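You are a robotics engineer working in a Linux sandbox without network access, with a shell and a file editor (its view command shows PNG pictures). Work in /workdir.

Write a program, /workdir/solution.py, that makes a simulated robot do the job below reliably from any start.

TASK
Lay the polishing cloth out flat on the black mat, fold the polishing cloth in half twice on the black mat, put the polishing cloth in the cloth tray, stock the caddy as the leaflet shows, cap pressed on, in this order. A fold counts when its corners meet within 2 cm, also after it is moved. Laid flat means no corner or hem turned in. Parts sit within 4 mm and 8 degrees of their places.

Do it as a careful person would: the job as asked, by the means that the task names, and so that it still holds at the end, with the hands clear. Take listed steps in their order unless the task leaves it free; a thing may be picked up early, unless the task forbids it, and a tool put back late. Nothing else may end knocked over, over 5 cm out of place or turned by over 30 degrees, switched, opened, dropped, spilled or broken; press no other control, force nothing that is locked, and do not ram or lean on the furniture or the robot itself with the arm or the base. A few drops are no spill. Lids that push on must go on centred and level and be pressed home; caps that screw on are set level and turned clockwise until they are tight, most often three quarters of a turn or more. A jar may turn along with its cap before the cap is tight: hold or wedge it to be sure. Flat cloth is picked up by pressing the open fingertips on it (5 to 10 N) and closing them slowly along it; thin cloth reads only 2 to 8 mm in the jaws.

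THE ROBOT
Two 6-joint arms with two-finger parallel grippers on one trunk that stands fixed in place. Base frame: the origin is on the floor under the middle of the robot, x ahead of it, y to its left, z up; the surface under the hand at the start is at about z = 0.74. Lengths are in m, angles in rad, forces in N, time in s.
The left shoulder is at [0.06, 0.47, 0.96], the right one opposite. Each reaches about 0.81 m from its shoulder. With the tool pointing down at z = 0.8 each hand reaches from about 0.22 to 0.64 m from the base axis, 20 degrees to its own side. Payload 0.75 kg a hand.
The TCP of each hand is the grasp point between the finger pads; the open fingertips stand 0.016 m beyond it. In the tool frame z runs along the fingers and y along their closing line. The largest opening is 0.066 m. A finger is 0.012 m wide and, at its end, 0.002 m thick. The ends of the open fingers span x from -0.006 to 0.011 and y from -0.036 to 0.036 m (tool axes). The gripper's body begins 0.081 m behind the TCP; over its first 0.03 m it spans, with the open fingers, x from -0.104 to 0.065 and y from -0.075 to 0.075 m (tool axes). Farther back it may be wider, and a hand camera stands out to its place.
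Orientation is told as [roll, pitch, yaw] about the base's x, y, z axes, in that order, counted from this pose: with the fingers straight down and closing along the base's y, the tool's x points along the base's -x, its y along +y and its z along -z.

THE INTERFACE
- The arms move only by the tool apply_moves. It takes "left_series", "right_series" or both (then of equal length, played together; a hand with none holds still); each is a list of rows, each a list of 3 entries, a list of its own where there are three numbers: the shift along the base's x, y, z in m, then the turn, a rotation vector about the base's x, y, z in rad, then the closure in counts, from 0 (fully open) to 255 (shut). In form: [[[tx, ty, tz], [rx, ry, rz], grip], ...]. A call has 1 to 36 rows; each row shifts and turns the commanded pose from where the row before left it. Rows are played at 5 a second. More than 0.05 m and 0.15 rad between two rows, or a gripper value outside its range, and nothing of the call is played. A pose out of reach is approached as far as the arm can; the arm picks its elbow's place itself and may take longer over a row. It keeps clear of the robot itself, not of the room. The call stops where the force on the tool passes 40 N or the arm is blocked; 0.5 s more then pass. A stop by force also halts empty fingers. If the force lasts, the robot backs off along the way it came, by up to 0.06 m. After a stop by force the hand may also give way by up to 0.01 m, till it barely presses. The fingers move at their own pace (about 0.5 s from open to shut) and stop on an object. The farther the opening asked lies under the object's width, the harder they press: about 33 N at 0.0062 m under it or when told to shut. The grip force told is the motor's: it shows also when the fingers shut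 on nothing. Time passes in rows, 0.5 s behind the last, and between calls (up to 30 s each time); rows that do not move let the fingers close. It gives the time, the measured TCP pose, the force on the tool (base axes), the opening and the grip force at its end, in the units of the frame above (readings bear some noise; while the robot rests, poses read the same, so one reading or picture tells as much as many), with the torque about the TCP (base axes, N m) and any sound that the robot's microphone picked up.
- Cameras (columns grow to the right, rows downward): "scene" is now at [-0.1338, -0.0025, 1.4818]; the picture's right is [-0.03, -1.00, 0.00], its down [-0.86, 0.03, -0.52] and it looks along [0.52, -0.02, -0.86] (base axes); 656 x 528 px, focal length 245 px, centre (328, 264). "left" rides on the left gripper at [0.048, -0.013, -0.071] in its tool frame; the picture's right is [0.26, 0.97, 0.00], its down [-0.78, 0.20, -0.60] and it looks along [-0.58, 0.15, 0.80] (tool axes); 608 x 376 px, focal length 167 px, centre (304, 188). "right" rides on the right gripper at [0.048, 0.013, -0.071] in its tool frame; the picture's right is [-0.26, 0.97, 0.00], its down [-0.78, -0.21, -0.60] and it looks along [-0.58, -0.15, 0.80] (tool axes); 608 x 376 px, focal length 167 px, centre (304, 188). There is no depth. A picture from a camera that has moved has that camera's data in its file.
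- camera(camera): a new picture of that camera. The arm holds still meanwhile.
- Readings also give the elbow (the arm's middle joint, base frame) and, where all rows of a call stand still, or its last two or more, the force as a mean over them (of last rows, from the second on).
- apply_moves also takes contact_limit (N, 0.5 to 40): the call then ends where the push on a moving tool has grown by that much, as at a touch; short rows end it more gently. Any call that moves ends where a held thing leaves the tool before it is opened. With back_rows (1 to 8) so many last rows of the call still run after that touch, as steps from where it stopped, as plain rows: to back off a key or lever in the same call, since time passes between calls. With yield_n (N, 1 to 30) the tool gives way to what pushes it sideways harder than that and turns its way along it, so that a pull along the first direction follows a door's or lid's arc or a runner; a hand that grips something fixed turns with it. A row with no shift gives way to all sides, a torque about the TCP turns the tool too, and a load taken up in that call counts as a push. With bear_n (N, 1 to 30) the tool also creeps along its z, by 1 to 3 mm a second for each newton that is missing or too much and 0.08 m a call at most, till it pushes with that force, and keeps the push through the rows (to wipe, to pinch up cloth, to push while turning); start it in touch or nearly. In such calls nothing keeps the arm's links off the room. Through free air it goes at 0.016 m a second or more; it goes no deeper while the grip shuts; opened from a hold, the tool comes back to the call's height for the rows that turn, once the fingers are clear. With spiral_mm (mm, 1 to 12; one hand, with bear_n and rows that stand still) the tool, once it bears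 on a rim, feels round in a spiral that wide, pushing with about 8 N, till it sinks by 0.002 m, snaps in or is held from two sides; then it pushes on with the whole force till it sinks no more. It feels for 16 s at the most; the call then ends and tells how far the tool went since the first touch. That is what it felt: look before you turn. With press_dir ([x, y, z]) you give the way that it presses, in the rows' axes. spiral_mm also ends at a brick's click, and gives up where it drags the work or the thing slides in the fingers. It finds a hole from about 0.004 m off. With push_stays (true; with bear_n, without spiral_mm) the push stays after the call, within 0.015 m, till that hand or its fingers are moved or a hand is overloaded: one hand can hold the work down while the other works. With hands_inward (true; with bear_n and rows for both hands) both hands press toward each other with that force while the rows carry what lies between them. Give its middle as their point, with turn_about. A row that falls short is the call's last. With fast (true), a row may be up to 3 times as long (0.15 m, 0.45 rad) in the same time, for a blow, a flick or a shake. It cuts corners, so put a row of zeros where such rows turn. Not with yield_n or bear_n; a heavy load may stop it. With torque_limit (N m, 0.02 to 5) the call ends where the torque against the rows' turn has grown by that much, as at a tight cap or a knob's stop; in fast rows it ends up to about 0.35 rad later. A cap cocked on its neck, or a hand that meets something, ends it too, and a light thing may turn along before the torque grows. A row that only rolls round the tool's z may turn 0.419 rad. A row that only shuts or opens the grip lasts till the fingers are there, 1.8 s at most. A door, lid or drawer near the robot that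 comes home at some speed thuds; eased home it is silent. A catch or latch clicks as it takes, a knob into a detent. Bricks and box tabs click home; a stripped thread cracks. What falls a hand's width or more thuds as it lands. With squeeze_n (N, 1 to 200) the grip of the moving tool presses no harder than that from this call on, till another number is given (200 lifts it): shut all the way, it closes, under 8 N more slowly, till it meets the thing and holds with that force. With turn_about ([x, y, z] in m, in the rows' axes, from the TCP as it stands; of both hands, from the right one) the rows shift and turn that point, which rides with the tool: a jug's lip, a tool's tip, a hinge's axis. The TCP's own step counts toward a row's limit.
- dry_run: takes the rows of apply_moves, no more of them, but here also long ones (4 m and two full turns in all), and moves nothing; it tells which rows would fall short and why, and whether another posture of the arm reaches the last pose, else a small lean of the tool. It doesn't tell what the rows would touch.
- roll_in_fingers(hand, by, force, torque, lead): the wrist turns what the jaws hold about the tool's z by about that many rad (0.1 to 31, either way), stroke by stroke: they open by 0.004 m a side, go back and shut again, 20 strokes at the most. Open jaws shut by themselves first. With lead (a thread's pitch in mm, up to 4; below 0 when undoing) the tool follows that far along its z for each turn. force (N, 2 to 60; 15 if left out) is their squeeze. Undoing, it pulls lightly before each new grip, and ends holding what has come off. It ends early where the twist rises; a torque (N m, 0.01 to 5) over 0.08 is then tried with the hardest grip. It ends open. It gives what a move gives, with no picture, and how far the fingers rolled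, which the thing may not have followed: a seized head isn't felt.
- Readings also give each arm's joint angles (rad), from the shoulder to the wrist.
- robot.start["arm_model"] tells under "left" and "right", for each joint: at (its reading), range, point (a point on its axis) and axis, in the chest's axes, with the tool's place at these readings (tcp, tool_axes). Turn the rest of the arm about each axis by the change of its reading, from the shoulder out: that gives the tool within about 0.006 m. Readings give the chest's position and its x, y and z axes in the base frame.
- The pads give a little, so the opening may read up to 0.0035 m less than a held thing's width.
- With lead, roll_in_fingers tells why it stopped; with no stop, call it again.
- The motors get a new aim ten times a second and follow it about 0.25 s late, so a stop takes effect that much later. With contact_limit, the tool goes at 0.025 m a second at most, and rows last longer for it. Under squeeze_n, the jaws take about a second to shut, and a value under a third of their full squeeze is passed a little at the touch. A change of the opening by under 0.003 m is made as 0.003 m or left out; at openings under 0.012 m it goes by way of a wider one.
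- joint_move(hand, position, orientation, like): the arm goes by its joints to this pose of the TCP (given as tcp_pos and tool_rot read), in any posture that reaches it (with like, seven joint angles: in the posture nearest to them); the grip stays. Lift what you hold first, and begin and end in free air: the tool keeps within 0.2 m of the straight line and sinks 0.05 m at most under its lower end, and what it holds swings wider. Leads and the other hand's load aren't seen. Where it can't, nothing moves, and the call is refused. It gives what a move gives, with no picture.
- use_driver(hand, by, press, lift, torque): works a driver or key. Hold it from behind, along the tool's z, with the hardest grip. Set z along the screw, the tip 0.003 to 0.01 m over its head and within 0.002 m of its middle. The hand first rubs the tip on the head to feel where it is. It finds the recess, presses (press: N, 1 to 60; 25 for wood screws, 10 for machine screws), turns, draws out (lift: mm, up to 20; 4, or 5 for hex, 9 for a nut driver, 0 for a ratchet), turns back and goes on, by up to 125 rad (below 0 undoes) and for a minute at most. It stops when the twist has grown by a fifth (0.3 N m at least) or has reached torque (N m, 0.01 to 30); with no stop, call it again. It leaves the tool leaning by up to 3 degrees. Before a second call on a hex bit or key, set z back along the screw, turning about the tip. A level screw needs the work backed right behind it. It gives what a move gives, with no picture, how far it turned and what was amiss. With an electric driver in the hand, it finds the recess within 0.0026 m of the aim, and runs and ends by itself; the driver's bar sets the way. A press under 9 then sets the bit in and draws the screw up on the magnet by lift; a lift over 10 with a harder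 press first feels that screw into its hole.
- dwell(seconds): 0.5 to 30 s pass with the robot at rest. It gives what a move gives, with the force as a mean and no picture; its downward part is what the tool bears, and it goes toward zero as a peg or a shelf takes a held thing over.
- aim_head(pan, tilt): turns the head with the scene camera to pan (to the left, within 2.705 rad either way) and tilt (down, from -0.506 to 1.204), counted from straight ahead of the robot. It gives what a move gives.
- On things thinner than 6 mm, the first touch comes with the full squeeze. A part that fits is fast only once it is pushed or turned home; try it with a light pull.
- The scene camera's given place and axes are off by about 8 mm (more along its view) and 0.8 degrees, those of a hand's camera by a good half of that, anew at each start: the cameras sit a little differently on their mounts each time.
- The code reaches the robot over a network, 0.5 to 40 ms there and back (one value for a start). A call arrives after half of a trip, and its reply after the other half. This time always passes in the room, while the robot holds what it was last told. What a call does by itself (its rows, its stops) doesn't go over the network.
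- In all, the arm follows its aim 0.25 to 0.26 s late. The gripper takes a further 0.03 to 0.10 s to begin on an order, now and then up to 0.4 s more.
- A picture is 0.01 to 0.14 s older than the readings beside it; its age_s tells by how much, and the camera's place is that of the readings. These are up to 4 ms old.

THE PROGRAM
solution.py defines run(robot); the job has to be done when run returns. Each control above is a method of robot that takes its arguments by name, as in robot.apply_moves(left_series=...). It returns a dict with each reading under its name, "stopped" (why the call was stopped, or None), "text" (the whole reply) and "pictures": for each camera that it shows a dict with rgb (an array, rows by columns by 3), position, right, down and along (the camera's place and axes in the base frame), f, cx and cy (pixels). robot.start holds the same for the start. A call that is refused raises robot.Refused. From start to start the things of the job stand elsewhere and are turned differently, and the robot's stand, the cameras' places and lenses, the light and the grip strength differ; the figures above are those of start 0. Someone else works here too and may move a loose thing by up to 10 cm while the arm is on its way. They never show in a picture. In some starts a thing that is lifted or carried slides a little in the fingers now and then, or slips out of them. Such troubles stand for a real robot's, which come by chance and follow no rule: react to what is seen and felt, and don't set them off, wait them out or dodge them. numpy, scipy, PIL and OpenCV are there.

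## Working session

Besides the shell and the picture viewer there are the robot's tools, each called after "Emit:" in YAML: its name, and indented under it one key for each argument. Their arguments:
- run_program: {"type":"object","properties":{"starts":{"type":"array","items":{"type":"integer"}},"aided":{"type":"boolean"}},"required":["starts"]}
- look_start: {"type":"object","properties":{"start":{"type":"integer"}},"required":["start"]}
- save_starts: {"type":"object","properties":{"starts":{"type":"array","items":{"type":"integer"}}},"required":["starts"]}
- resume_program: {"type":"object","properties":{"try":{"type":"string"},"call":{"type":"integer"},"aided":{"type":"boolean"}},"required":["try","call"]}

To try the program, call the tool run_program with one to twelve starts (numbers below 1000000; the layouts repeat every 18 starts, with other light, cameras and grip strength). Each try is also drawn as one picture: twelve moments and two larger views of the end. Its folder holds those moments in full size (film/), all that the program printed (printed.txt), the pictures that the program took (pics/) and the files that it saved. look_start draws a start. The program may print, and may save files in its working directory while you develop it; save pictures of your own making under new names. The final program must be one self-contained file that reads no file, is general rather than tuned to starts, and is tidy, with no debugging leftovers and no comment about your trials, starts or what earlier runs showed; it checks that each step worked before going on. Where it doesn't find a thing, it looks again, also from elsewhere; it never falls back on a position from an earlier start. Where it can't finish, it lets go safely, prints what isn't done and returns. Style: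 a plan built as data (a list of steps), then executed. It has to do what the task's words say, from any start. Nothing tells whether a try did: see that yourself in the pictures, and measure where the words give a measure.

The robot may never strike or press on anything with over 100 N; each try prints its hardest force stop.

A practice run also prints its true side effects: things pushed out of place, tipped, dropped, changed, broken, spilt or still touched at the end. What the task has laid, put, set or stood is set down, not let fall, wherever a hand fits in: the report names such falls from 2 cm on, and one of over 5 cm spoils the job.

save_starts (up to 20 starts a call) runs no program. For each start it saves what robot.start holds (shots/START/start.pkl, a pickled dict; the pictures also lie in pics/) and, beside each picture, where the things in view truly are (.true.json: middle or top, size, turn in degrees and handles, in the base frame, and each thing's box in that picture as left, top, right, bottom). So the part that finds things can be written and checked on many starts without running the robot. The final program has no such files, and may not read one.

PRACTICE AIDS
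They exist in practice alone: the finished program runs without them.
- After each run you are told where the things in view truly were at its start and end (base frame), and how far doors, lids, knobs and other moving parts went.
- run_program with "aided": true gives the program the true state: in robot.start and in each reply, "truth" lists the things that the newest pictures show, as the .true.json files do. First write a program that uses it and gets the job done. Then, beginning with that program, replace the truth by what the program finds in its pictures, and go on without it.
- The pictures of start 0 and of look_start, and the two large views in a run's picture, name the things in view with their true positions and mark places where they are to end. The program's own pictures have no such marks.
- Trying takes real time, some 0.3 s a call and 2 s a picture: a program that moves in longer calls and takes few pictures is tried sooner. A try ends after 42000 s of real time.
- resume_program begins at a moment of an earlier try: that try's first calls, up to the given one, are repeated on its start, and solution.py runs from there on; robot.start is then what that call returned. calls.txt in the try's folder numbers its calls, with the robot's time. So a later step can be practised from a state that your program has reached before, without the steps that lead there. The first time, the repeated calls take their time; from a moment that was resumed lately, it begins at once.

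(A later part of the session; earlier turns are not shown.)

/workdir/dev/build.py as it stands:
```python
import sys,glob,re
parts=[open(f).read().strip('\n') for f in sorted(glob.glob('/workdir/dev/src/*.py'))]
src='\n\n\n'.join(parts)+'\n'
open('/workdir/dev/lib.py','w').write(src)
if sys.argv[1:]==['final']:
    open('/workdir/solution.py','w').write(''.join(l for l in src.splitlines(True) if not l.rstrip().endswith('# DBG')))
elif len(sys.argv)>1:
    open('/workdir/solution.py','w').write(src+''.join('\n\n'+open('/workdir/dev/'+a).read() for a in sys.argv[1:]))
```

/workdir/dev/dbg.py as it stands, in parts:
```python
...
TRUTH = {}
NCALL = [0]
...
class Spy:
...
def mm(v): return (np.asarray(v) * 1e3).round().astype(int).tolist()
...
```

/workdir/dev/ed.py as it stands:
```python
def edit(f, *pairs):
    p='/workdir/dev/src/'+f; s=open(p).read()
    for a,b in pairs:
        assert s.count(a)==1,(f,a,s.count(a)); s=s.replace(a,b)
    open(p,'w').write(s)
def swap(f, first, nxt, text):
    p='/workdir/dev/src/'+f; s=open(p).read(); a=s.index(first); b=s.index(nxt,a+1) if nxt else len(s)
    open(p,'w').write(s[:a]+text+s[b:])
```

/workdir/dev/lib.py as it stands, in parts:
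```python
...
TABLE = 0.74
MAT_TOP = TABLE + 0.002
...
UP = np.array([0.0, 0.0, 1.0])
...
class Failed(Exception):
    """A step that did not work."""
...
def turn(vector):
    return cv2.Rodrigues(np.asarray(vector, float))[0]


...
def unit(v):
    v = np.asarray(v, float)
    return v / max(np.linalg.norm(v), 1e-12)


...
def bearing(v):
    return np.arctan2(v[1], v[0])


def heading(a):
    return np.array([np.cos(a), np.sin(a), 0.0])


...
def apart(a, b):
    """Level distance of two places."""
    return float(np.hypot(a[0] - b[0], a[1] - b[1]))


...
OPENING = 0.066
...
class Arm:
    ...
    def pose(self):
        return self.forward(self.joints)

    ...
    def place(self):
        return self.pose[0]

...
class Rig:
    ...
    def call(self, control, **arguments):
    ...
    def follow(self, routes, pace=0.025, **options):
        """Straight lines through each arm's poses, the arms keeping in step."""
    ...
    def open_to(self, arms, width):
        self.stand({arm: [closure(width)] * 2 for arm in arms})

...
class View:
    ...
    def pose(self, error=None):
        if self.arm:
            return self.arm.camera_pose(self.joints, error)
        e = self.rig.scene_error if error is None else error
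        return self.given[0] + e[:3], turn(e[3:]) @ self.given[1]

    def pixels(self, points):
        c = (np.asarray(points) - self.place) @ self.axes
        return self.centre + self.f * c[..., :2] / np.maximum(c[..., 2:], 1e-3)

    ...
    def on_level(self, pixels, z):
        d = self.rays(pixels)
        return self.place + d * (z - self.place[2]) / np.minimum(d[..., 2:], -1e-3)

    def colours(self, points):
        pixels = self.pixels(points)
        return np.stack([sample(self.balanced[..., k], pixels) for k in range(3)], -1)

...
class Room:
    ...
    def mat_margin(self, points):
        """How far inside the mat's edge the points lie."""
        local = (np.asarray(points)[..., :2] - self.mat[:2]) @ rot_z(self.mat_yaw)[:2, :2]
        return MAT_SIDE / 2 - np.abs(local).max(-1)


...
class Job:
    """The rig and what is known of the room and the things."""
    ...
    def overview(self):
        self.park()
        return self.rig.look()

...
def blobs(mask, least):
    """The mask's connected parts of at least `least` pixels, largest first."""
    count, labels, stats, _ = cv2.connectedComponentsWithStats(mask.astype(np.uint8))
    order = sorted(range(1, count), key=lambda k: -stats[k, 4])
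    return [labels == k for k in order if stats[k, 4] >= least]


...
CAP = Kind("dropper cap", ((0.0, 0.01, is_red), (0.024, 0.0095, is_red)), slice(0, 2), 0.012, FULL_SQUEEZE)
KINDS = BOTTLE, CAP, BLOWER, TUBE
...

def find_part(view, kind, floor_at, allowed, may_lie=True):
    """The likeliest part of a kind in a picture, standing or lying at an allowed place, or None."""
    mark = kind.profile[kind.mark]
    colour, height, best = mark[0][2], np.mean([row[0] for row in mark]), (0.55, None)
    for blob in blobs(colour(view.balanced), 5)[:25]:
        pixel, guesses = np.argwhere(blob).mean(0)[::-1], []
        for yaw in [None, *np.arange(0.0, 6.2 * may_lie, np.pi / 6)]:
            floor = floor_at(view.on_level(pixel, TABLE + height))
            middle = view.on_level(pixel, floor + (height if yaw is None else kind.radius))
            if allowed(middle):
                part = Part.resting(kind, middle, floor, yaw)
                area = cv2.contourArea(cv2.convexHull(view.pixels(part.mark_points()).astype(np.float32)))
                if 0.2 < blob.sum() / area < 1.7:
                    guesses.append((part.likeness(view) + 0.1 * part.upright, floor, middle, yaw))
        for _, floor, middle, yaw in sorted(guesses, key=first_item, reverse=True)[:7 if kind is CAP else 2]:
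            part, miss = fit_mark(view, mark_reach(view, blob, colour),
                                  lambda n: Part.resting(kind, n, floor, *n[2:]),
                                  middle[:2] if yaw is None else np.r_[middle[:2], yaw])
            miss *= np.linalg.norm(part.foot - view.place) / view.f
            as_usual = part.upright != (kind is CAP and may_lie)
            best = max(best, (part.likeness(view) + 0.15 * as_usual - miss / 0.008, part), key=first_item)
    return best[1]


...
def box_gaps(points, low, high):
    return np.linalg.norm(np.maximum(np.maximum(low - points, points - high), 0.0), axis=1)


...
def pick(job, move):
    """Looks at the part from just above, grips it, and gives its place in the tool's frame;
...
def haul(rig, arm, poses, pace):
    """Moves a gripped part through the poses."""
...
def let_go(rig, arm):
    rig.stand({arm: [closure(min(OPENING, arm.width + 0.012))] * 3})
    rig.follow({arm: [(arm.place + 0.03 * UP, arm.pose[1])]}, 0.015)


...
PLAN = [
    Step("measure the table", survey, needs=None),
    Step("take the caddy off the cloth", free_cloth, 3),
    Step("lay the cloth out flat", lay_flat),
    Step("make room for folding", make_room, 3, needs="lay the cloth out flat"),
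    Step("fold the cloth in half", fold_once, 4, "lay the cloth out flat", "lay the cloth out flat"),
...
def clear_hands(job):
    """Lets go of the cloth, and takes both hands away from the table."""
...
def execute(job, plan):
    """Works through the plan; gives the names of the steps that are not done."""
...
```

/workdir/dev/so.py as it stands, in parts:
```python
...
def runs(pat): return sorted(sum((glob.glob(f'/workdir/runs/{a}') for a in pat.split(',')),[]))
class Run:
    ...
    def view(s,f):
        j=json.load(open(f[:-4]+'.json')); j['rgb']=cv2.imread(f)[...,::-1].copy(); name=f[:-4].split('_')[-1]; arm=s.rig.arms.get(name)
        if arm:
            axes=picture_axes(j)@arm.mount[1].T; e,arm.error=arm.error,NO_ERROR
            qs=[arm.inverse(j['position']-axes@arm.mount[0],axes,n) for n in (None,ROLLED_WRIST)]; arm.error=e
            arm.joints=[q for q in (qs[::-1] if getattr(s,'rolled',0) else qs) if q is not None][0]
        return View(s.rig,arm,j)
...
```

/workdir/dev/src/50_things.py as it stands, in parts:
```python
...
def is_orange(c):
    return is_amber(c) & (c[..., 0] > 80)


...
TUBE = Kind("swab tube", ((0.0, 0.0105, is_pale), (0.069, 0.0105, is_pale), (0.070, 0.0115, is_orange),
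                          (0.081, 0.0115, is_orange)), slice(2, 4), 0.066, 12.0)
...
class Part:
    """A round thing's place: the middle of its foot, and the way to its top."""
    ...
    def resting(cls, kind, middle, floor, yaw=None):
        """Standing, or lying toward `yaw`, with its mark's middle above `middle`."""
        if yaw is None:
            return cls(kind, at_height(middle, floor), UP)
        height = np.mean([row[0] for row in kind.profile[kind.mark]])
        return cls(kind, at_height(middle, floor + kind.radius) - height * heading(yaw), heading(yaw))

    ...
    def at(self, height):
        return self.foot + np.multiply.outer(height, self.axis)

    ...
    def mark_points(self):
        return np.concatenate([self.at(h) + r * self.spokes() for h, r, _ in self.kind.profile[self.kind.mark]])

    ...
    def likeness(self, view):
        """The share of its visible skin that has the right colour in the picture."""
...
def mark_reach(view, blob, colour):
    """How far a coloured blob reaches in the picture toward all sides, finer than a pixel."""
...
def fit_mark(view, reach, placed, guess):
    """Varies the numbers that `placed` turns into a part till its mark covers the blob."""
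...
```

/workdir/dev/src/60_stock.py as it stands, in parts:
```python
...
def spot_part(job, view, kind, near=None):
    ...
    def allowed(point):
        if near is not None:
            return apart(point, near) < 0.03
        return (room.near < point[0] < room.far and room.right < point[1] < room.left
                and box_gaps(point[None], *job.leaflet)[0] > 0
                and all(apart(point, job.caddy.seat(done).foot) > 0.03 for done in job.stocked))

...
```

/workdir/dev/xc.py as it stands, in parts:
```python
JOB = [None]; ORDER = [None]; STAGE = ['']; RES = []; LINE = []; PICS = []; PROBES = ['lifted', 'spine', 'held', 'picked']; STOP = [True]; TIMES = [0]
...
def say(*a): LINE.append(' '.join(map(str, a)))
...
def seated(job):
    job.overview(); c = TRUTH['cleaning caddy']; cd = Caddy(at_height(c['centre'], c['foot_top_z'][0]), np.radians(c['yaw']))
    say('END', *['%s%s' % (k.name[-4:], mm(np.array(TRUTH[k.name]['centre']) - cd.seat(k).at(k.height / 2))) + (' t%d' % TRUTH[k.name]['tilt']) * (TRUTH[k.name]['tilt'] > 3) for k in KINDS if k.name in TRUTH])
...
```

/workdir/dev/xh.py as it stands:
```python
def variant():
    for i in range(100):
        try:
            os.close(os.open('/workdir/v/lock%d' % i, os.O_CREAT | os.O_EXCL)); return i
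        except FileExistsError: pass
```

View /workdir/v/a.png

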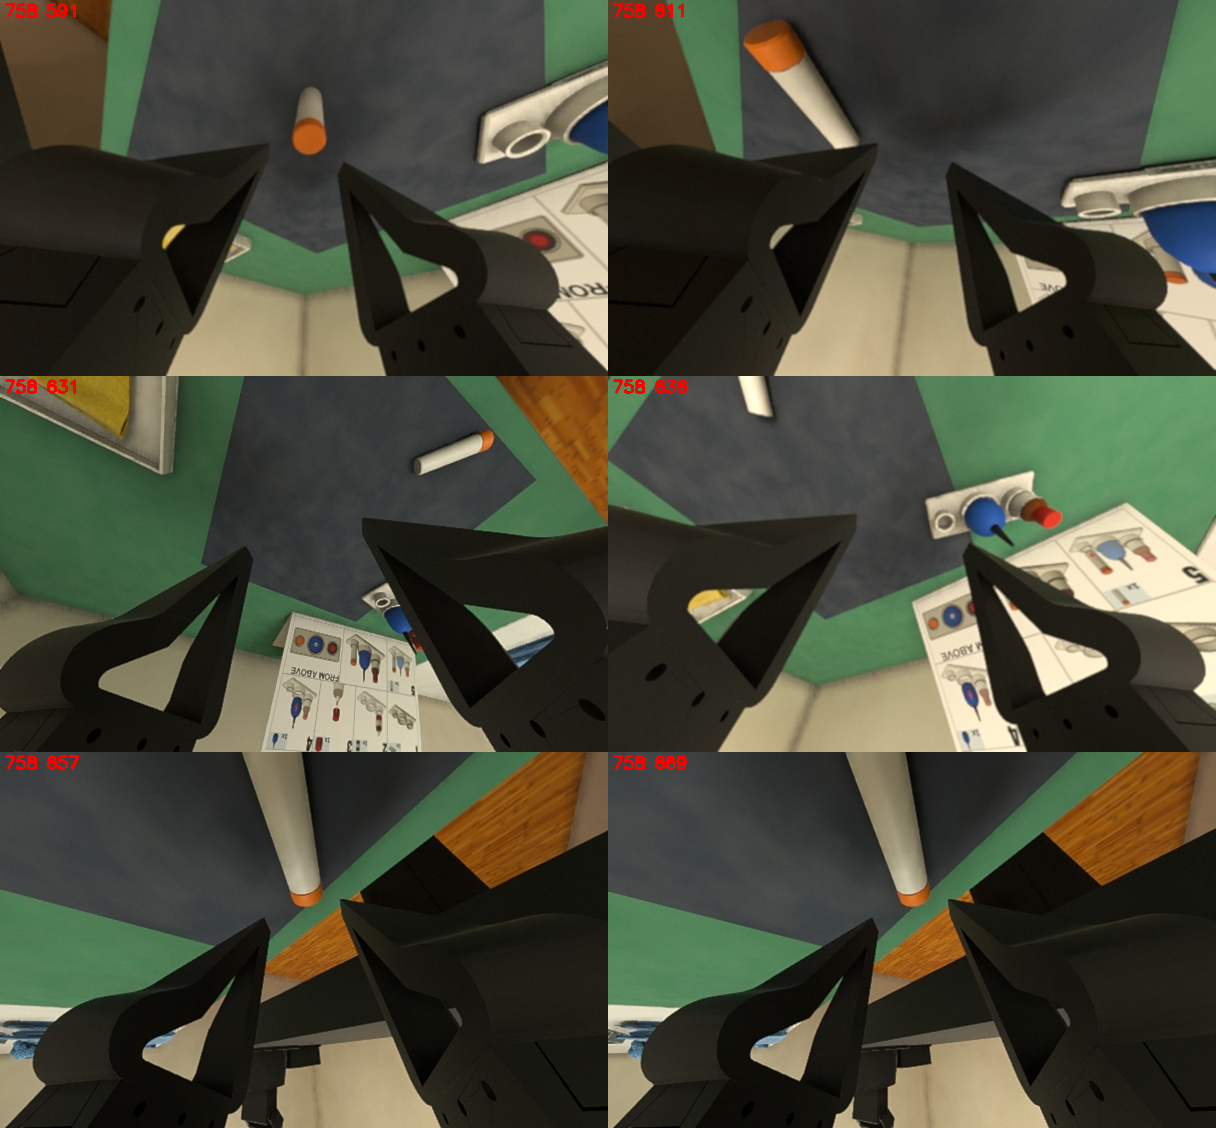

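```bash
cd /workdir/dev; sed -n 1,38p src/50_things.py; grep -n "def balanced" -B3 -A16 src/*.py | cut -d- -f3- | cut -c1-170; grep -n "def blobs" -A9 src/*.py | cut -c1-170; python3 - <<'EOF'
from so import *
r=Run(runs('177_start758')[0])
T=Part(TUBE,np.array([.319,-.022,.7535]),unit([-.68,.73,0]))
for n,px in ((611,(165,38)),(631,(487,64)),(657,(306,146))):
    f=[p for p in r.pics if '/%03d_'%n in p][0]; v=r.view(f)
    print(n,v.rgb[px[1],px[0]],v.balanced[px[1],px[0]],is_orange(v.balanced[px[1]-10:px[1]+10,px[0]-15:px[0]+15]).sum(),T.likeness(v), v.pixels(T.at(np.array([.075]))))
    B=blobs(is_orange(v.balanced),5); print(len(B),[(k,b.sum()) for k,b in enumerate(B) if b[px[1]-5:px[1]+5,px[0]-5:px[0]+5].any()])
    print(v.colours(T.at(np.array([.02,.04,.06]))+.01*UP))
    for k,b in enumerate(B):
      if b[px[1]-5:px[1]+5,px[0]-5:px[0]+5].any():
        pixel=np.argwhere(b).mean(0)[::-1]
        for yaw in np.arange(3,7)*np.pi/6:
            part=Part.resting(TUBE,v.on_level(pixel,.7535),MAT_TOP,yaw); area=cv2.contourArea(cv2.convexHull(v.pixels(part.mark_points()).astype(np.float32)))
            p2,miss=fit_mark(v,mark_reach(v,b,is_orange),lambda n:Part.resting(TUBE,n,MAT_TOP,*n[2:]),np.r_[v.on_level(pixel,.7535)[:2],yaw])
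            print('  ',round(np.degrees(yaw)),'%.2f %.2f'%(b.sum()/area,part.likeness(v)),'->',round(np.degrees(bearing(p2.axis))),'%.2f %.2f'%(p2.likeness(v),miss))
EOF
```

```text
# ---------------------------------------------------------------- the caddy and its parts

def is_blue(c):
    return (c[..., 2] > 1.22 * c[..., 1]) & (c[..., 2] > 1.8 * c[..., 0]) & (c[..., 2] > 28)


def is_red(c):
    return (c[..., 1] < 0.42 * c[..., 0]) & (c[..., 0] > 24)


def is_amber(c):
    return (c[..., 1] > 0.34 * c[..., 0]) & (c[..., 1] < 0.72 * c[..., 0]) & (c[..., 2] < 0.62 * c[..., 1])


def is_brown(c):
    return is_amber(c) & (c[..., 0] > 24) & (c[..., 0] < 128)


def is_orange(c):
    return is_amber(c) & (c[..., 0] > 80)


def is_dark(c):
    return c.max(-1) < 70


@dataclass(frozen=True)
class Kind:
    """A round thing: rows of height, radius and the colour up to the next row; the rows of
    the mark that it is found by; and where and how hard it is gripped."""
    name: str
    profile: tuple
    mark: slice = None
    grip_height: float = 0.0
    squeeze: float = 0.0

    @property
    def height(self):
src/30_see.py:34:def blobs(mask, least):
src/30_see.py-35-    """The mask's connected parts of at least `least` pixels, largest first."""
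src/30_see.py-36-    count, labels, stats, _ = cv2.connectedComponentsWithStats(mask.astype(np.uint8))
src/30_see.py-37-    order = sorted(range(1, count), key=lambda k: -stats[k, 4])
src/30_see.py-38-    return [labels == k for k in order if stats[k, 4] >= least]
src/30_see.py-39-
src/30_see.py-40-
src/30_see.py-41-def is_yellow(c):
src/30_see.py-42-    r, g, b = c[..., 0], c[..., 1], c[..., 2]
src/30_see.py-43-    return (g > 0.64 * r) & (g < 1.08 * r) & (b < 0.47 * g) & (r > 40)
611 [160  80  20] [126.205  62.497  14.64 ] 582 0.7903369034620582 [[179.064  47.836]]
2 [(0, np.int64(1827))]
[[183.175 169.359 136.675]
 [176.127 162.409 130.16 ]
 [164.911 151.288 120.939]]
   90 0.66 0.28 -> 46 0.22 2.56
   120 0.72 0.48 -> 140 0.97 0.41
   150 0.96 0.76 -> 140 0.97 0.41
   180 0.93 0.28 -> 171 0.33 3.59
631 [216 123  51] [241.159 129.211  51.702] 207 0.8905672686834762 [[476.921  71.062]]
4 [(1, np.int64(213))]
[[235.452 214.751 180.66 ]
 [245.733 226.654 190.87 ]
 [242.887 221.181 185.259]]
   90 0.48 0.17 -> 99 0.30 1.29
   120 0.46 0.35 -> 159 0.60 0.54
   150 0.48 0.75 -> 159 0.60 0.55
   180 0.58 0.26 -> -81 0.15 1.17
657 [206 116  51] [174.593  93.289  38.876] 353 0.8418975632626238 [[297.258 136.899]]
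4 [(2, np.int64(368))]
[[108.157  95.072  69.885]
 [133.619 121.21   94.641]
 [158.845 145.904 117.401]]
   90 0.51 0.16 -> 118 0.40 0.60
   120 0.46 0.35 -> 166 0.38 0.53
   150 0.46 0.68 -> 118 0.40 0.60
   180 0.50 0.23 -> 166 0.38 0.53
```

```bash
cd /workdir/dev; grep -l "slip\|topple\|knock" x*.py | tr '\n' ' '; grep -v "# DBG$" src/55_plan.py; grep -c "slipped" ../runs/1[3-7]*/printed.txt | grep -v ":0" | cut -d/ -f3 | tr '\n' ' '
```

```text
# ---------------------------------------------------------------- planning a part's way

GRIP_POINT = np.array([0.003, 0.0, 0.009])
PLATFORM = np.array([-1.0, -1.0, 0.0]), np.array([0.19, 1.0, 0.86])
LEAN_STEP = np.pi / 18
RELAY_SPOTS = (0.40, 0.03), (0.37, 0.0), (0.38, -0.05), (0.32, 0.04)


def box_gaps(points, low, high):
    return np.linalg.norm(np.maximum(np.maximum(low - points, points - high), 0.0), axis=1)


class Clutter:
    """What a hand and its load have to keep clear of."""

    def __init__(self, job, load):
        self.job = job
        self.parts = [part for kind, part in job.parts.items() if kind is not load]
        self.wells = job.caddy.wells()

    def gap(self, balls):
        job, (middles, radii) = self.job, balls
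        tray, yaw = job.tray
        half = np.array([TRAY_SIDE / 2, TRAY_SIDE / 2, TRAY_RIM - TRAY_FLOOR])
        gaps = [middles[:, 2] - TABLE - 0.1 * radii, middles[:, 1] - job.room.right - 0.25 * radii,
                box_gaps((middles - tray) @ rot_z(yaw), -half, half) - 0.003,
                box_gaps(middles, *PLATFORM), box_gaps(middles, *job.leaflet) - 0.01]
        gaps += [part.gaps(middles) - 0.004 for part in self.parts] + [well.gaps(middles) for well in self.wells]
        return float((np.min(gaps, 0) - radii).min())


def opening_for(kind):
    return min(OPENING, 2 * kind.radius + 0.02)


def raised(pose, height):
    """The pose with the grip point at this height."""
    return pose[0] + (height - (pose[0] + pose[1] @ GRIP_POINT)[2]) * UP, pose[1]


def grip_axes(part):
    """The tool's axes for gripping a part, each with a key that is alike where the part sits alike in the jaws,
    and with a cost where the jaws have to turn it or hold it by its ends."""
    if part.upright:
        ways = [(yaw, 9, 0.0) for yaw in np.linspace(0, 2 * np.pi, 24, endpoint=False)]
    else:
        ways = [(bearing(part.axis) + pitch * LEAN_STEP + skew, pitch, 10 * abs(skew))
                for pitch in (0, 18) for skew in (-0.5, -0.25, 0.0, 0.25, 0.5)]
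        ways += [(bearing(part.axis) + side * np.pi / 2, None, 1.0) for side in (-1, 1) if part.kind is CAP]
    for (yaw, pitch, cost), lean in itertools.product(ways, range(-6, 7)):
        yield "ends" if pitch is None else (lean - pitch) % 36, tool_axes(yaw, lean * LEAN_STEP), cost


def grips_on(arm, part, clutter, opening):
    """The reachable, free poses on a part with their costs, best first, under the keys of `grip_axes`."""
    found = {}
    for key, axes, cost in grip_axes(part):
        pose = part.at(part.kind.grip_height) - axes @ GRIP_POINT, axes
        cost += arm.strain(pose) + arm.strain(raised(pose, CLEAR_HEIGHT))
        if np.isfinite(cost):
            middles, radii = arm.balls(arm.inverse(*pose), opening)
            gap = clutter.gap((middles, radii))
            palm = slice(2 * len(FINGER_BALLS), None)
            if gap > 0 and (part.gaps(middles[palm]) > radii[palm]).all():
                room = clutter.gap((middles[palm], radii[palm]))
                cost += 2 * (1 + axes[2, 2]) + max(0.0, 1 - room / 0.02) + max(0.0, 1 - gap / 0.008)
                found.setdefault(key, []).append((cost, pose))
    return {key: sorted(poses, key=first_item)[:8] for key, poses in found.items()}


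@dataclass
class Move:
    """A part's way: where it is and goes, the tool's poses there, and its poses in between."""
    arm: Arm
    part: Part
    goal: Part
    pick: tuple
    place: tuple
    route: list

    def is_free(self, clutter):
        middles, radii = self.part.balls()
        load, poses = (middles - self.pick[0]) @ self.pick[1], []
        for a, b in zip(self.route, self.route[1:]):
            poses += [blend(a, b, share) for share in np.linspace(0, 1, int(steps_between(a, b, 0.015)) + 2)]
        if clutter.gap((np.concatenate([place + load @ axes.T for place, axes in poses]),
                        np.tile(0.7 * radii + 0.005, len(poses)))) < 0.002:
            return False
        path = [self.arm.inverse(*pose) for pose in poses]
        if any(joints is None or joints[2] < 0.4 for joints in path) or np.abs(np.diff(path, axis=0)).max() > 0.25:
            return False
        return all(clutter.gap(self.arm.balls(joints, 2 * self.part.kind.radius)) > 0.002 for joints in path)


def routes_between(start, end):
    """The straight way from pose to pose, and ways that leave or arrive by a sidestep; each with its cost."""
    yield 0.0, [start, end]
    for (near, far), aside in itertools.product(((start, end), (end, start)), (0.0, 0.8, -0.8, 1.5, -1.5)):
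        step = near[0] + 0.09 * heading(bearing(far[0] - near[0]) + aside), near[1]
        yield 0.1 + 0.2 * abs(aside), [start, step, end]


def plan_move(job, arm, part, goals, depth=0.0):
    """The easiest low way for an arm to bring a part to one of the goals, entering it by `depth`; or None."""
    kind, clutter = part.kind, Clutter(job, part.kind)
    picks, pairs, options = grips_on(arm, part, clutter, opening_for(kind)), [], []
    for goal in goals if picks else ():
        places = grips_on(arm, goal, clutter, 2 * kind.radius + 0.01)
        for key in picks.keys() & places.keys():
            alike = [(first + second + 0.15 * np.linalg.norm(turn_vector(place[1] @ pick[1].T)), goal, pick, place)
                     for first, pick in picks[key] for second, place in places[key]]
            pairs += sorted(alike, key=first_item)[:6:2]
    pairs.sort(key=first_item)
    for (cost, goal, pick, place), rise in itertools.product(pairs[:15], (0.0, 0.025, 0.06, 0.095)):
        height = rise + max(part.at(kind.grip_height)[2] + 0.035, goal.at(kind.grip_height)[2] + depth + 0.014)
        options += [(cost + 15 * rise + detour, Move(arm, part, goal, pick, place, route))
                    for detour, route in routes_between(raised(pick, height), raised(place, height))]
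    return next((move for _, move in sorted(options, key=first_item) if move.is_free(clutter)), None)


def relay_goals(job, kind, lying):
    """Places on the mat, between the arms, where the left hand can take a part well."""
    things = Clutter(job, kind)
    spots = [spot for spot in (np.array([x, y, MAT_TOP]) for x, y in RELAY_SPOTS)
             if all(thing.gaps(spot[None])[0] > 0.06 for thing in things.parts + things.wells)]
    if lying:
        return [Part.resting(kind, spot, MAT_TOP, job.rig.left.outward(spot) + side * np.pi / 2)
                for spot in spots[:1] for side in (-1, 1)]
    return [Part.resting(kind, spot, MAT_TOP) for spot in spots[:2]]


def entry_depth(kind):
    return BOTTLE.height - CAP_SEAT if kind is CAP else WELL_RIM - WELL_FLOOR


147_start470 148_start539 158_start600 158_start604 166_start652 166_start653 175_start701 175_start702 176_start747 176_start752 177_start757 177_start758 
```

```bash
cd /workdir/dev && cp lib.py /tmp/libold.py && PYTHONPATH=. python3 - <<'EOF'
from ed import *
edit('50_things.py',
("""def find_part(view, kind, floor_at, allowed, may_lie=True):""",
"""def fits_to(view, reach, kind, floor, middle, yaw):
    \"\"\"Parts whose mark covers a blob. A lying body may hide half of its mark, and then tells its way better.\"\"\"
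    yield fit_mark(view, reach, lambda n: Part.resting(kind, n, floor, *n[2:]),
                   middle[:2] if yaw is None else np.r_[middle[:2], yaw])
    if yaw is not None and kind is not CAP:
        yaws = yaw + np.linspace(-0.35, 0.35, 15)
        likeness = np.array([Part.resting(kind, middle, floor, way).likeness(view) for way in yaws])
        yaw = yaws[likeness > likeness.max() - 0.05].mean()
        yield fit_mark(view, reach, lambda n: Part.resting(kind, n, floor, yaw), middle[:2])


def find_part(view, kind, floor_at, allowed, may_lie=True):"""),
("""        for _, floor, middle, yaw in sorted(guesses, key=first_item, reverse=True)[:7 if kind is CAP else 2]:
            part, miss = fit_mark(view, mark_reach(view, blob, colour),
                                  lambda n: Part.resting(kind, n, floor, *n[2:]),
                                  middle[:2] if yaw is None else np.r_[middle[:2], yaw])
            miss *= np.linalg.norm(part.foot - view.place) / view.f
            as_usual = part.upright != (kind is CAP and may_lie)
            best = max(best, (part.likeness(view) + 0.15 * as_usual - miss / 0.008, part), key=first_item)
""","""        for _, *guess in sorted(guesses, key=first_item, reverse=True)[:7 if kind is CAP else 2]:
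            for part, miss in fits_to(view, mark_reach(view, blob, colour), kind, *guess):
                miss *= np.linalg.norm(part.foot - view.place) / view.f
                as_usual = part.upright != (kind is CAP and may_lie)
                best = max(best, (part.likeness(view) + 0.15 * as_usual - miss / 0.008, part), key=first_item)
"""))
EOF
cat > x69.py <<'EOF'
# stocking only; each tall part is tipped out of the jaws once
RNG = [None]; DROPS = {}
_bring = bring
def bring(job, move, finish):
    kind = move.part.kind
    DROPS[kind.name] = DROPS.get(kind.name, int(RNG[0].integers(1, 3))) - 1
    if DROPS[kind.name] or kind is CAP: return _bring(job, move, finish)
    rig, arm = job.rig, move.arm
    held = pick(job, move)
    if held is None: DROPS[kind.name] = 1; return False
    haul(rig, arm, [(arm.place + 0.02 * UP, arm.pose[1])], 0.015)
    for _ in range(10):
        try: rig.follow({arm: [(arm.place - 0.012 * UP, turn(0.6 * heading(RNG[0].uniform(0, 6.3))) @ arm.pose[1])]}); break
        except Failed: pass
    rig.open_to([arm], OPENING); let_go(rig, arm); rig.call('dwell', seconds=2.0); job.overview()
    t = TRUTH[kind.name]; say('DROP', kind.name[-4:], mm(t['centre'][:2]), t['tilt'], '@%d' % NCALL[0])
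    raise Failed('x')
def main(robot):
    V = variant(); RNG[0] = np.random.default_rng(V + SEED); say('V%d' % V)
    try:
        job = JOB[0] = Job(Spy(robot)); undone = execute(job, PLAN[:1] + PLAN[9:]); clear_hands(job); seated(job); say(undone)
    finally: print(' | '.join(l for l in LINE if not l.startswith(('BT', 'SPIRAL'))))
SEED = 0
EOF
cd ..; rm -f v/lock*; python3 dev/build.py dbg.py xh.py xc.py x69.py; cd dev; cat > r41.py <<'EOF'
from so import *
import importlib.util,time
sp=importlib.util.spec_from_file_location('libold','/tmp/libold.py'); old=importlib.util.module_from_spec(sp); sys.modules['libold']=old; sp.loader.exec_module(old)
n=0
for d in runs(sys.argv[1]):
    r=Run(d); c0=[x for x in r.res if x['tag']=='end' and x['stage']=='tray'][-1]['call']
    for f in r.pics:
        if int(os.path.basename(f).split('_')[0])<c0+25: continue
        v=r.view(f)
        for k,ko in zip(KINDS,old.KINDS):
            if k is CAP: continue
            ok=lambda q:(.23<q[0]<.8 and -.66<q[1]<-.25) or (.23<q[0]<.66 and -.25<q[1]<.09)
            fl=lambda q:MAT_TOP if r.room.mat_margin(q)>0 else TABLE
            a,b=find_part(v,k,fl,ok),old.find_part(v,ko,fl,ok); n+=a is not None
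            if (a is None)!=(b is None) or a and np.abs(a.foot-b.foot).max()>1e-4: print(r.name,f[-13:-4],k.name[-5:],[(p.at(k.grip_height),p.axis.round(2),round(p.likeness(v),2)) if p else None for p in (a,b)])
print(n)
EOF
time python3 r41.py '177*75[6789]'
```

```text
177_758 /354_left  tube [(array([ 0.745, -0.631,  0.753]), array([-0.99, -0.12,  0.  ]), 0.89), None]
177_758 /403_left lower [(array([ 0.611, -0.581,  0.763]), array([-0.34,  0.94,  0.  ]), 0.98), None]
177_758 /611_left  tube [(array([0.271, 0.022, 0.753]), array([-0.77,  0.64,  0.  ]), 0.97), (array([0.271, 0.022, 0.753]), array([-0.76,  0.65,  0.  ]), 0.97)]
177_758 631_right  tube [(array([0.268, 0.027, 0.753]), array([-0.78,  0.62,  0.  ]), 0.94), None]
177_758 648_scene  tube [(array([0.272, 0.024, 0.751]), array([-0.78,  0.62,  0.  ]), 1.0), (array([0.272, 0.025, 0.751]), array([-0.81,  0.59,  0.  ]), 0.98)]
177_758 657_right  tube [(array([0.268, 0.026, 0.753]), array([-0.78,  0.62,  0.  ]), 0.92), None]
177_758 660_scene  tube [(array([0.272, 0.024, 0.751]), array([-0.78,  0.62,  0.  ]), 1.0), (array([0.272, 0.024, 0.751]), array([-0.79,  0.61,  0.  ]), 1.0)]
177_758 669_right  tube [(array([0.268, 0.026, 0.753]), array([-0.78,  0.62,  0.  ]), 0.92), None]
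177_758 689_right  tube [(array([0.268, 0.027, 0.753]), array([-0.78,  0.62,  0.  ]), 0.95), None]
177_758 714_right  tube [(array([0.268, 0.026, 0.753]), array([-0.78,  0.62,  0.  ]), 0.92), None]
177_758 717_scene  tube [(array([0.272, 0.024, 0.751]), array([-0.78,  0.62,  0.  ]), 1.0), (array([0.272, 0.025, 0.751]), array([-0.82,  0.58,  0.  ]), 0.98)]
177_758 726_right  tube [(array([0.268, 0.026, 0.753]), array([-0.8,  0.6,  0. ]), 0.9), None]
177_758 736_scene  tube [(array([0.272, 0.025, 0.751]), array([-0.8,  0.6,  0. ]), 1.0), (array([0.271, 0.024, 0.751]), array([-0.75,  0.66,  0.  ]), 0.95)]
164/workdir/dev/lib.py:1786: RuntimeWarning: invalid value encountered in scalar divide
  return float(np.concatenate(hits) @ np.concatenate(weights) / np.concatenate(weights).sum())
/tmp/libold.py:1786: RuntimeWarning: invalid value encountered in scalar divide
  return float(np.concatenate(hits) @ np.concatenate(weights) / np.concatenate(weights).sum())

real	0m46.640s
user	0m53.105s
sys	0m0.377s
```

```bash
cd /workdir/dev && PYTHONPATH=. python3 - <<'EOF'
from ed import *
edit('50_things.py',
("""        return float(np.concatenate(hits) @ np.concatenate(weights) / np.concatenate(weights).sum())""",
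"""        return float(np.concatenate(hits) @ np.concatenate(weights) / max(np.concatenate(weights).sum(), 1e-12))"""))
edit('60_stock.py',
("""                and box_gaps(point[None], *job.leaflet)[0] > 0
""","""                and apart(point, view.place) < 1.8 * (view.place[2] - TABLE)
                and box_gaps(point[None], *job.leaflet)[0] > 0
"""))
EOF
cd ..; rm -f v/lock*; python3 dev/build.py dbg.py xh.py xc.py x69.py
```

```text
(no output)
```

Emit:
run_program:
  starts: [690,692,693,695,696,699,700,703]
  aided: true

```text
start 690: the program ran to its end; ended at 878 s after 523 calls; force stops 0; side effects: none; picture: runs/178_start690/film.png
truly, at the start (base frame, m): polishing cloth middle [0.333, 0.284, 0.739], its own corners [[0.195, 0.444, 0.712], [0.194, 0.141, 0.707], [0.476, 0.131, 0.744], [0.481, 0.433, 0.741]], 100% lying open; black mat top [0.455, -0.05, 0.742], turned -90.0 degrees; cloth tray top [0.365, -0.395, 0.744], turned -90.0 degrees; cleaning caddy middle [0.591, 0.314, 0.756], turned 40.0 degrees; dropper bottle middle [0.611, -0.399, 0.78], turned -141.0 degrees; dust blower middle [0.501, -0.579, 0.797], turned -57.0 degrees; swab tube middle [0.602, -0.299, 0.78], turned -66.0 degrees; dropper cap middle [0.647, -0.464, 0.75], turned -48.0 degrees; cloth tray middle [0.365, -0.395, 0.752], turned -90.0 degrees
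truly, at the end (base frame, m): polishing cloth middle [0.333, 0.284, 0.739], its own corners [[0.195, 0.444, 0.712], [0.194, 0.141, 0.707], [0.476, 0.131, 0.744], [0.481, 0.433, 0.741]], 100% lying open; black mat top [0.455, -0.05, 0.742], turned -90.0 degrees; cloth tray top [0.365, -0.395, 0.744], turned -90.0 degrees; cleaning caddy middle [0.591, 0.314, 0.756], turned 40.0 degrees; dropper bottle middle [0.551, 0.28, 0.792], turned -113.0 degrees; dust blower middle [0.49, -0.519, 0.764], turned -2.0 degrees; swab tube middle [0.634, 0.352, 0.792], turned -46.0 degrees; dropper cap middle [0.551, 0.28, 0.826], turned -30.0 degrees; cloth tray middle [0.365, -0.395, 0.752], turned -90.0 degrees
Looking again for the dropper bottle: x.
Looking again for the dust blower: x.
Could not put the dust blower in the caddy: the dust blower is not in its place.
Looking again for the swab tube: x.
V3 | DROP ttle [339, -5] 90 @78 | DROP ower [490, -519] 90 @213 | FAIL@443 | DROP tube [595, -284] 88 @470 | END ttle[0, 0, 0]  cap[0, 0, 0] ower[-104, -836, -45] t90 tube[-2, 0, 0] | ['put the dust blower in the caddy', 'stand the dust blower upright']

start 692: the program ran to its end; ended at 661 s after 410 calls; force stops 0; side effects: none; picture: runs/178_start692/film.png
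truly, at the start (base frame, m): polishing cloth middle [0.363, 0.347, 0.741], its own corners [[0.224, 0.52, 0.741], [0.193, 0.219, 0.736], [0.493, 0.181, 0.742], [0.525, 0.482, 0.741]], 100% lying open; black mat top [0.455, -0.05, 0.742], turned -90.0 degrees; cloth tray top [0.375, -0.396, 0.744], turned -87.0 degrees; cleaning caddy middle [0.609, 0.339, 0.756], turned 52.0 degrees; dropper bottle middle [0.566, -0.418, 0.78], turned 56.0 degrees; dust blower middle [0.505, -0.565, 0.797], turned -72.0 degrees; swab tube middle [0.727, -0.376, 0.78], turned 8.0 degrees; dropper cap middle [0.556, -0.346, 0.75], turned 36.0 degrees; cloth tray middle [0.375, -0.396, 0.752], turned -87.0 degrees
truly, at the end (base frame, m): polishing cloth middle [0.363, 0.347, 0.741], its own corners [[0.224, 0.52, 0.741], [0.193, 0.219, 0.736], [0.493, 0.181, 0.742], [0.525, 0.482, 0.741]], 100% lying open; black mat top [0.455, -0.05, 0.742], turned -90.0 degrees; cloth tray top [0.375, -0.396, 0.744], turned -87.0 degrees; cleaning caddy middle [0.605, 0.339, 0.756], turned 54.0 degrees; dropper bottle middle [0.574, 0.295, 0.792], turned -159.0 degrees; dust blower middle [0.608, 0.342, 0.809], turned -39.0 degrees; swab tube middle [0.639, 0.385, 0.792], turned 90.0 degrees; dropper cap middle [0.574, 0.295, 0.826], turned 3.0 degrees; cloth tray middle [0.375, -0.396, 0.752], turned -87.0 degrees
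Looking again for the dropper bottle: x.
Looking again for the dropper bottle: the dropper bottle does not go into its well.
   [call 152 stopped: stopped in row 10 (left hand): it sank and bears again, or is held from two sides; the commanded pose is now the measured one]
Looking again for the dropper cap: the dropper cap is not where it was.
Looking again for the dust blower: x.
Looking again for the swab tube: x.
   [call 393 stopped: stopped in row 10 (left hand): it sank and bears again, or is held from two sides; the commanded pose is now the measured one]
V1 | DROP ttle [591, -432] 90 @60 | DROP ower [516, -553] 0 @268 | DROP tube [374, 21] 90 @358 | nozzle 0 | END ttle[0, -1, 0]  cap[0, -1, 0] ower[0, -1, 0] tube[-1, -1, 0] | []

start 693: the program ran to its end; ended at 678 s after 409 calls; force stops 0; side effects: none; picture: runs/178_start693/film.png
truly, at the start (base frame, m): polishing cloth middle [0.35, 0.335, 0.74], its own corners [[0.223, 0.517, 0.741], [0.19, 0.22, 0.706], [0.468, 0.161, 0.743], [0.521, 0.458, 0.741]], 100% lying open; black mat top [0.455, -0.05, 0.742], turned -90.0 degrees; cloth tray top [0.394, -0.402, 0.744], turned -95.0 degrees; cleaning caddy middle [0.578, 0.24, 0.756], turned -138.0 degrees; dropper bottle middle [0.579, -0.333, 0.78], turned -178.0 degrees; dust blower middle [0.579, -0.467, 0.797], turned 62.0 degrees; swab tube middle [0.652, -0.556, 0.78], turned -134.0 degrees; dropper cap middle [0.582, -0.547, 0.75], turned -125.0 degrees; cloth tray middle [0.394, -0.402, 0.752], turned -95.0 degrees
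truly, at the end (base frame, m): polishing cloth middle [0.35, 0.335, 0.74], its own corners [[0.223, 0.517, 0.741], [0.19, 0.22, 0.706], [0.468, 0.161, 0.743], [0.521, 0.458, 0.741]], 100% lying open; black mat top [0.455, -0.05, 0.742], turned -90.0 degrees; cloth tray top [0.393, -0.402, 0.744], turned -95.0 degrees; cleaning caddy middle [0.578, 0.24, 0.756], turned -139.0 degrees; dropper bottle middle [0.618, 0.274, 0.792], turned -172.0 degrees; dust blower middle [0.576, 0.237, 0.809], turned -30.0 degrees; swab tube middle [0.534, 0.201, 0.792], turned -13.0 degrees; dropper cap middle [0.618, 0.274, 0.826], turned -24.0 degrees; cloth tray middle [0.393, -0.402, 0.752], turned -95.0 degrees
Looking again for the dropper bottle: a part slipped out of the fingers.
Looking again for the dropper bottle: x.
Looking again for the dust blower: x.
Looking again for the swab tube: x.
V5 | DROP ttle [550, -316] 90 @81 | DROP ower [368, 99] 90 @239 | DROP tube [651, -568] 90 @337 | nozzle 1 | END ttle[0, -1, 0]  cap[0, -1, 0] ower[1, 0, 0] tube[0, 0, 0] | []

start 695: the program ran to its end; ended at 582 s after 361 calls; force stops 0; side effects: none; picture: runs/178_start695/film.png
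truly, at the start (base frame, m): polishing cloth middle [0.35, 0.292, 0.74], its own corners [[0.216, 0.469, 0.741], [0.188, 0.169, 0.713], [0.475, 0.123, 0.742], [0.516, 0.422, 0.741]], 100% lying open; black mat top [0.455, -0.1, 0.742], turned -90.0 degrees; cloth tray top [0.373, -0.461, 0.744], turned -88.0 degrees; cleaning caddy middle [0.615, 0.242, 0.756], turned -178.0 degrees; dropper bottle middle [0.527, -0.577, 0.78], turned 100.0 degrees; dust blower middle [0.695, -0.478, 0.797], turned -38.0 degrees; swab tube middle [0.597, -0.456, 0.78], turned -54.0 degrees; dropper cap middle [0.632, -0.402, 0.75], turned -170.0 degrees; cloth tray middle [0.373, -0.461, 0.752], turned -88.0 degrees
truly, at the end (base frame, m): polishing cloth middle [0.35, 0.292, 0.74], its own corners [[0.216, 0.469, 0.741], [0.188, 0.169, 0.713], [0.475, 0.123, 0.742], [0.516, 0.422, 0.741]], 100% lying open; black mat top [0.455, -0.1, 0.742], turned -90.0 degrees; cloth tray top [0.373, -0.461, 0.744], turned -88.0 degrees; cleaning caddy middle [0.613, 0.245, 0.756], turned -178.0 degrees; dropper bottle middle [0.666, 0.246, 0.792], turned -17.0 degrees; dust blower middle [0.609, 0.246, 0.809], turned -89.0 degrees; swab tube middle [0.556, 0.243, 0.792], turned -105.0 degrees; dropper cap middle [0.666, 0.246, 0.826], turned 14.0 degrees; cloth tray middle [0.373, -0.461, 0.752], turned -88.0 degrees
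Looking again for the dropper bottle: x.
Looking again for the dust blower: x.
Looking again for the swab tube: x.
V4 | DROP ttle [342, 19] 90 @78 | DROP ower [656, -485] 90 @213 | DROP tube [373, -15] 90 @308 | nozzle 1 | END ttle[0, -1, 0]  cap[0, -1, 0] ower[0, 1, 0] tube[2, 0, 0] | []

start 696: the program ran to its end; ended at 594 s after 384 calls; force stops 0; side effects: none; picture: runs/178_start696/film.png
truly, at the start (base frame, m): polishing cloth middle [0.349, 0.283, 0.74], its own corners [[0.189, 0.424, 0.716], [0.208, 0.123, 0.741], [0.51, 0.147, 0.742], [0.481, 0.448, 0.741]], 100% lying open; black mat top [0.455, -0.1, 0.742], turned -90.0 degrees; cloth tray top [0.368, -0.452, 0.744], turned -88.0 degrees; cleaning caddy middle [0.593, 0.322, 0.756], turned -171.0 degrees; dropper bottle middle [0.646, -0.459, 0.78], turned 123.0 degrees; dust blower middle [0.528, -0.578, 0.797], turned 176.0 degrees; swab tube middle [0.45, -0.627, 0.78], turned -31.0 degrees; dropper cap middle [0.686, -0.524, 0.75], turned -96.0 degrees; cloth tray middle [0.368, -0.452, 0.752], turned -88.0 degrees
truly, at the end (base frame, m): polishing cloth middle [0.349, 0.283, 0.74], its own corners [[0.189, 0.424, 0.716], [0.208, 0.123, 0.741], [0.51, 0.147, 0.742], [0.481, 0.448, 0.741]], 100% lying open; black mat top [0.455, -0.1, 0.742], turned -90.0 degrees; cloth tray top [0.368, -0.452, 0.744], turned -88.0 degrees; cleaning caddy middle [0.593, 0.322, 0.756], turned -171.0 degrees; dropper bottle middle [0.646, 0.33, 0.792], turned -28.0 degrees; dust blower middle [0.59, 0.322, 0.809], turned -164.0 degrees; swab tube middle [0.536, 0.313, 0.792], turned 134.0 degrees; dropper cap middle [0.646, 0.33, 0.826], turned 16.0 degrees; cloth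 tray middle [0.368, -0.452, 0.752], turned -88.0 degrees
Looking again for the dropper bottle: x.
Looking again for the dropper bottle: the dropper bottle is not where it was.
Looking again for the dust blower: x.
Looking again for the swab tube: x.
V6 | DROP ttle [613, -470] 90 @61 | DROP ower [319, 18] 90 @231 | DROP tube [438, -631] 90 @308 | nozzle 1 | END ttle[1, 0, 0]  cap[1, 0, 0] ower[1, 1, 0] tube[1, 0, 0] | []

start 699: the program ran to its end; ended at 599 s after 390 calls; force stops 0; side effects: none; picture: runs/178_start699/film.png
truly, at the start (base frame, m): polishing cloth middle [0.346, 0.282, 0.74], its own corners [[0.213, 0.46, 0.741], [0.192, 0.161, 0.704], [0.47, 0.111, 0.744], [0.513, 0.411, 0.741]], 100% lying open; black mat top [0.455, -0.05, 0.742], turned -90.0 degrees; cloth tray top [0.393, -0.436, 0.744], turned -88.0 degrees; cleaning caddy middle [0.597, 0.25, 0.756], turned 102.0 degrees; dropper bottle middle [0.652, -0.333, 0.78], turned -154.0 degrees; dust blower middle [0.711, -0.5, 0.797], turned -66.0 degrees; swab tube middle [0.629, -0.405, 0.78], turned 26.0 degrees; dropper cap middle [0.553, -0.335, 0.75], turned 77.0 degrees; cloth tray middle [0.393, -0.436, 0.752], turned -88.0 degrees
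truly, at the end (base frame, m): polishing cloth middle [0.346, 0.282, 0.74], its own corners [[0.213, 0.46, 0.741], [0.192, 0.161, 0.704], [0.47, 0.111, 0.744], [0.513, 0.411, 0.741]], 100% lying open; black mat top [0.455, -0.05, 0.742], turned -90.0 degrees; cloth tray top [0.393, -0.436, 0.744], turned -88.0 degrees; cleaning caddy middle [0.59, 0.252, 0.756], turned 103.0 degrees; dropper bottle middle [0.603, 0.2, 0.792], turned -137.0 degrees; dust blower middle [0.588, 0.256, 0.809], turned 0.0 degrees; swab tube middle [0.577, 0.308, 0.792], turned 45.0 degrees; dropper cap middle [0.603, 0.2, 0.826], turned 160.0 degrees; cloth tray middle [0.393, -0.436, 0.752], turned -88.0 degrees
Looking again for the dropper bottle: x.
   [call 145 stopped: stopped in row 10 (left hand): it sank and bears again, or is held from two sides; the commanded pose is now the measured one]
Looking again for the dust blower: x.
Looking again for the swab tube: x.
V0 | DROP ttle [429, -51] 90 @78 | DROP ower [404, 21] 0 @264 | DROP tube [378, 11] 90 @337 | nozzle 1 | END ttle[1, -1, 0]  cap[1, -1, 0] ower[-1, 0, 0] tube[0, -1, 0] | []

start 700: the program ran to its end; ended at 594 s after 389 calls; force stops 0; side effects: none; picture: runs/178_start700/film.png
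truly, at the start (base frame, m): polishing cloth middle [0.349, 0.298, 0.741], its own corners [[0.213, 0.473, 0.741], [0.188, 0.173, 0.714], [0.477, 0.131, 0.744], [0.514, 0.428, 0.741]], 100% lying open; black mat top [0.455, -0.05, 0.742], turned -90.0 degrees; cloth tray top [0.378, -0.414, 0.744], turned -90.0 degrees; cleaning caddy middle [0.566, 0.367, 0.756], turned -122.0 degrees; dropper bottle middle [0.564, -0.343, 0.78], turned -120.0 degrees; dust blower middle [0.555, -0.435, 0.797], turned -102.0 degrees; swab tube middle [0.662, -0.397, 0.78], turned -64.0 degrees; cloth tray middle [0.378, -0.414, 0.752], turned -90.0 degrees
truly, at the end (base frame, m): polishing cloth middle [0.349, 0.298, 0.741], its own corners [[0.213, 0.473, 0.741], [0.188, 0.173, 0.714], [0.477, 0.131, 0.744], [0.514, 0.428, 0.741]], 100% lying open; black mat top [0.455, -0.05, 0.742], turned -90.0 degrees; cloth tray top [0.378, -0.414, 0.744], turned -90.0 degrees; cleaning caddy middle [0.565, 0.371, 0.756], turned -122.0 degrees; dropper bottle middle [0.594, 0.416, 0.792], turned -91.0 degrees; dust blower middle [0.564, 0.368, 0.809], turned -144.0 degrees; swab tube middle [0.535, 0.322, 0.792], turned 37.0 degrees; dropper cap middle [0.594, 0.416, 0.826], turned 165.0 degrees; cloth tray middle [0.378, -0.414, 0.752], turned -90.0 degrees
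Looking again for the dropper bottle: x.
Looking again for the dust blower: x.
Looking again for the swab tube: x.
V7 | DROP ttle [342, -8] 90 @77 | DROP ower [505, -466] 87 @214 | DROP tube [705, -417] 90 @291 | nozzle 4 | nozzle 1 | END ttle[1, 0, 0]  cap[1, 0, 0] ower[1, 1, 0] tube[1, 1, 0] | []

start 703: the program ran to its end; ended at 792 s after 517 calls; force stops 1, the hardest at 42 N; side effects: ck blower is still touched; picture: runs/178_start703/film.png
truly, at the start (base frame, m): polishing cloth middle [0.363, 0.262, 0.742], its own corners [[0.219, 0.43, 0.741], [0.197, 0.129, 0.738], [0.5, 0.102, 0.744], [0.522, 0.401, 0.741]], 100% lying open; black mat top [0.455, -0.05, 0.742], turned -90.0 degrees; cloth tray top [0.397, -0.404, 0.744], turned -90.0 degrees; cleaning caddy middle [0.551, 0.267, 0.756], turned -114.0 degrees; dropper bottle middle [0.555, -0.472, 0.78], turned 18.0 degrees; dust blower middle [0.697, -0.512, 0.797], turned 58.0 degrees; swab tube middle [0.541, -0.601, 0.78], turned 134.0 degrees; dropper cap middle [0.569, -0.357, 0.75], turned -67.0 degrees; cloth tray middle [0.397, -0.404, 0.752], turned -90.0 degrees
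truly, at the end (base frame, m): polishing cloth middle [0.363, 0.262, 0.742], its own corners [[0.219, 0.43, 0.741], [0.198, 0.129, 0.738], [0.5, 0.103, 0.743], [0.522, 0.4, 0.741]], 100% lying open; black mat top [0.455, -0.05, 0.742], turned -90.0 degrees; cloth tray top [0.395, -0.404, 0.744], turned -91.0 degrees; cleaning caddy middle [0.543, 0.283, 0.756], turned -112.0 degrees; dropper bottle middle [0.563, 0.333, 0.792], turned 48.0 degrees; dust blower middle [0.201, 0.417, 1.036], turned 12.0 degrees; swab tube middle [0.522, 0.229, 0.792], turned 144.0 degrees; dropper cap middle [0.563, 0.333, 0.826], turned 3.0 degrees; cloth tray middle [0.395, -0.404, 0.752], turned -91.0 degrees
Looking again for the dropper bottle: x.
Looking again for the dropper cap: the cap is not where it was.
Looking again for the dust blower: x.
Looking again for the swab tube: a part slipped out of the fingers.
Looking again for the swab tube: the swab tube is not where it was.
   [call 447 stopped: stopped in row 1 (left hand): the force on the tool passed its limit at 42 N (the readings are from after the stop); the commanded pose is now the mea]
Could not stand the dust blower upright: the dust blower leans in its well.
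V2 | DROP ttle [344, -2] 90 @78 | DROP ower [454, 46] 90 @262 | nozzle 19 | nozzle 20 | nozzle 13 | nozzle 17 | FAIL@512 | END ttle[0, 1, 0]  cap[0, 1, 0] ower[-340, 138, 227] t101 tube[1, 0, 0] | ['stand the dust blower upright']
```

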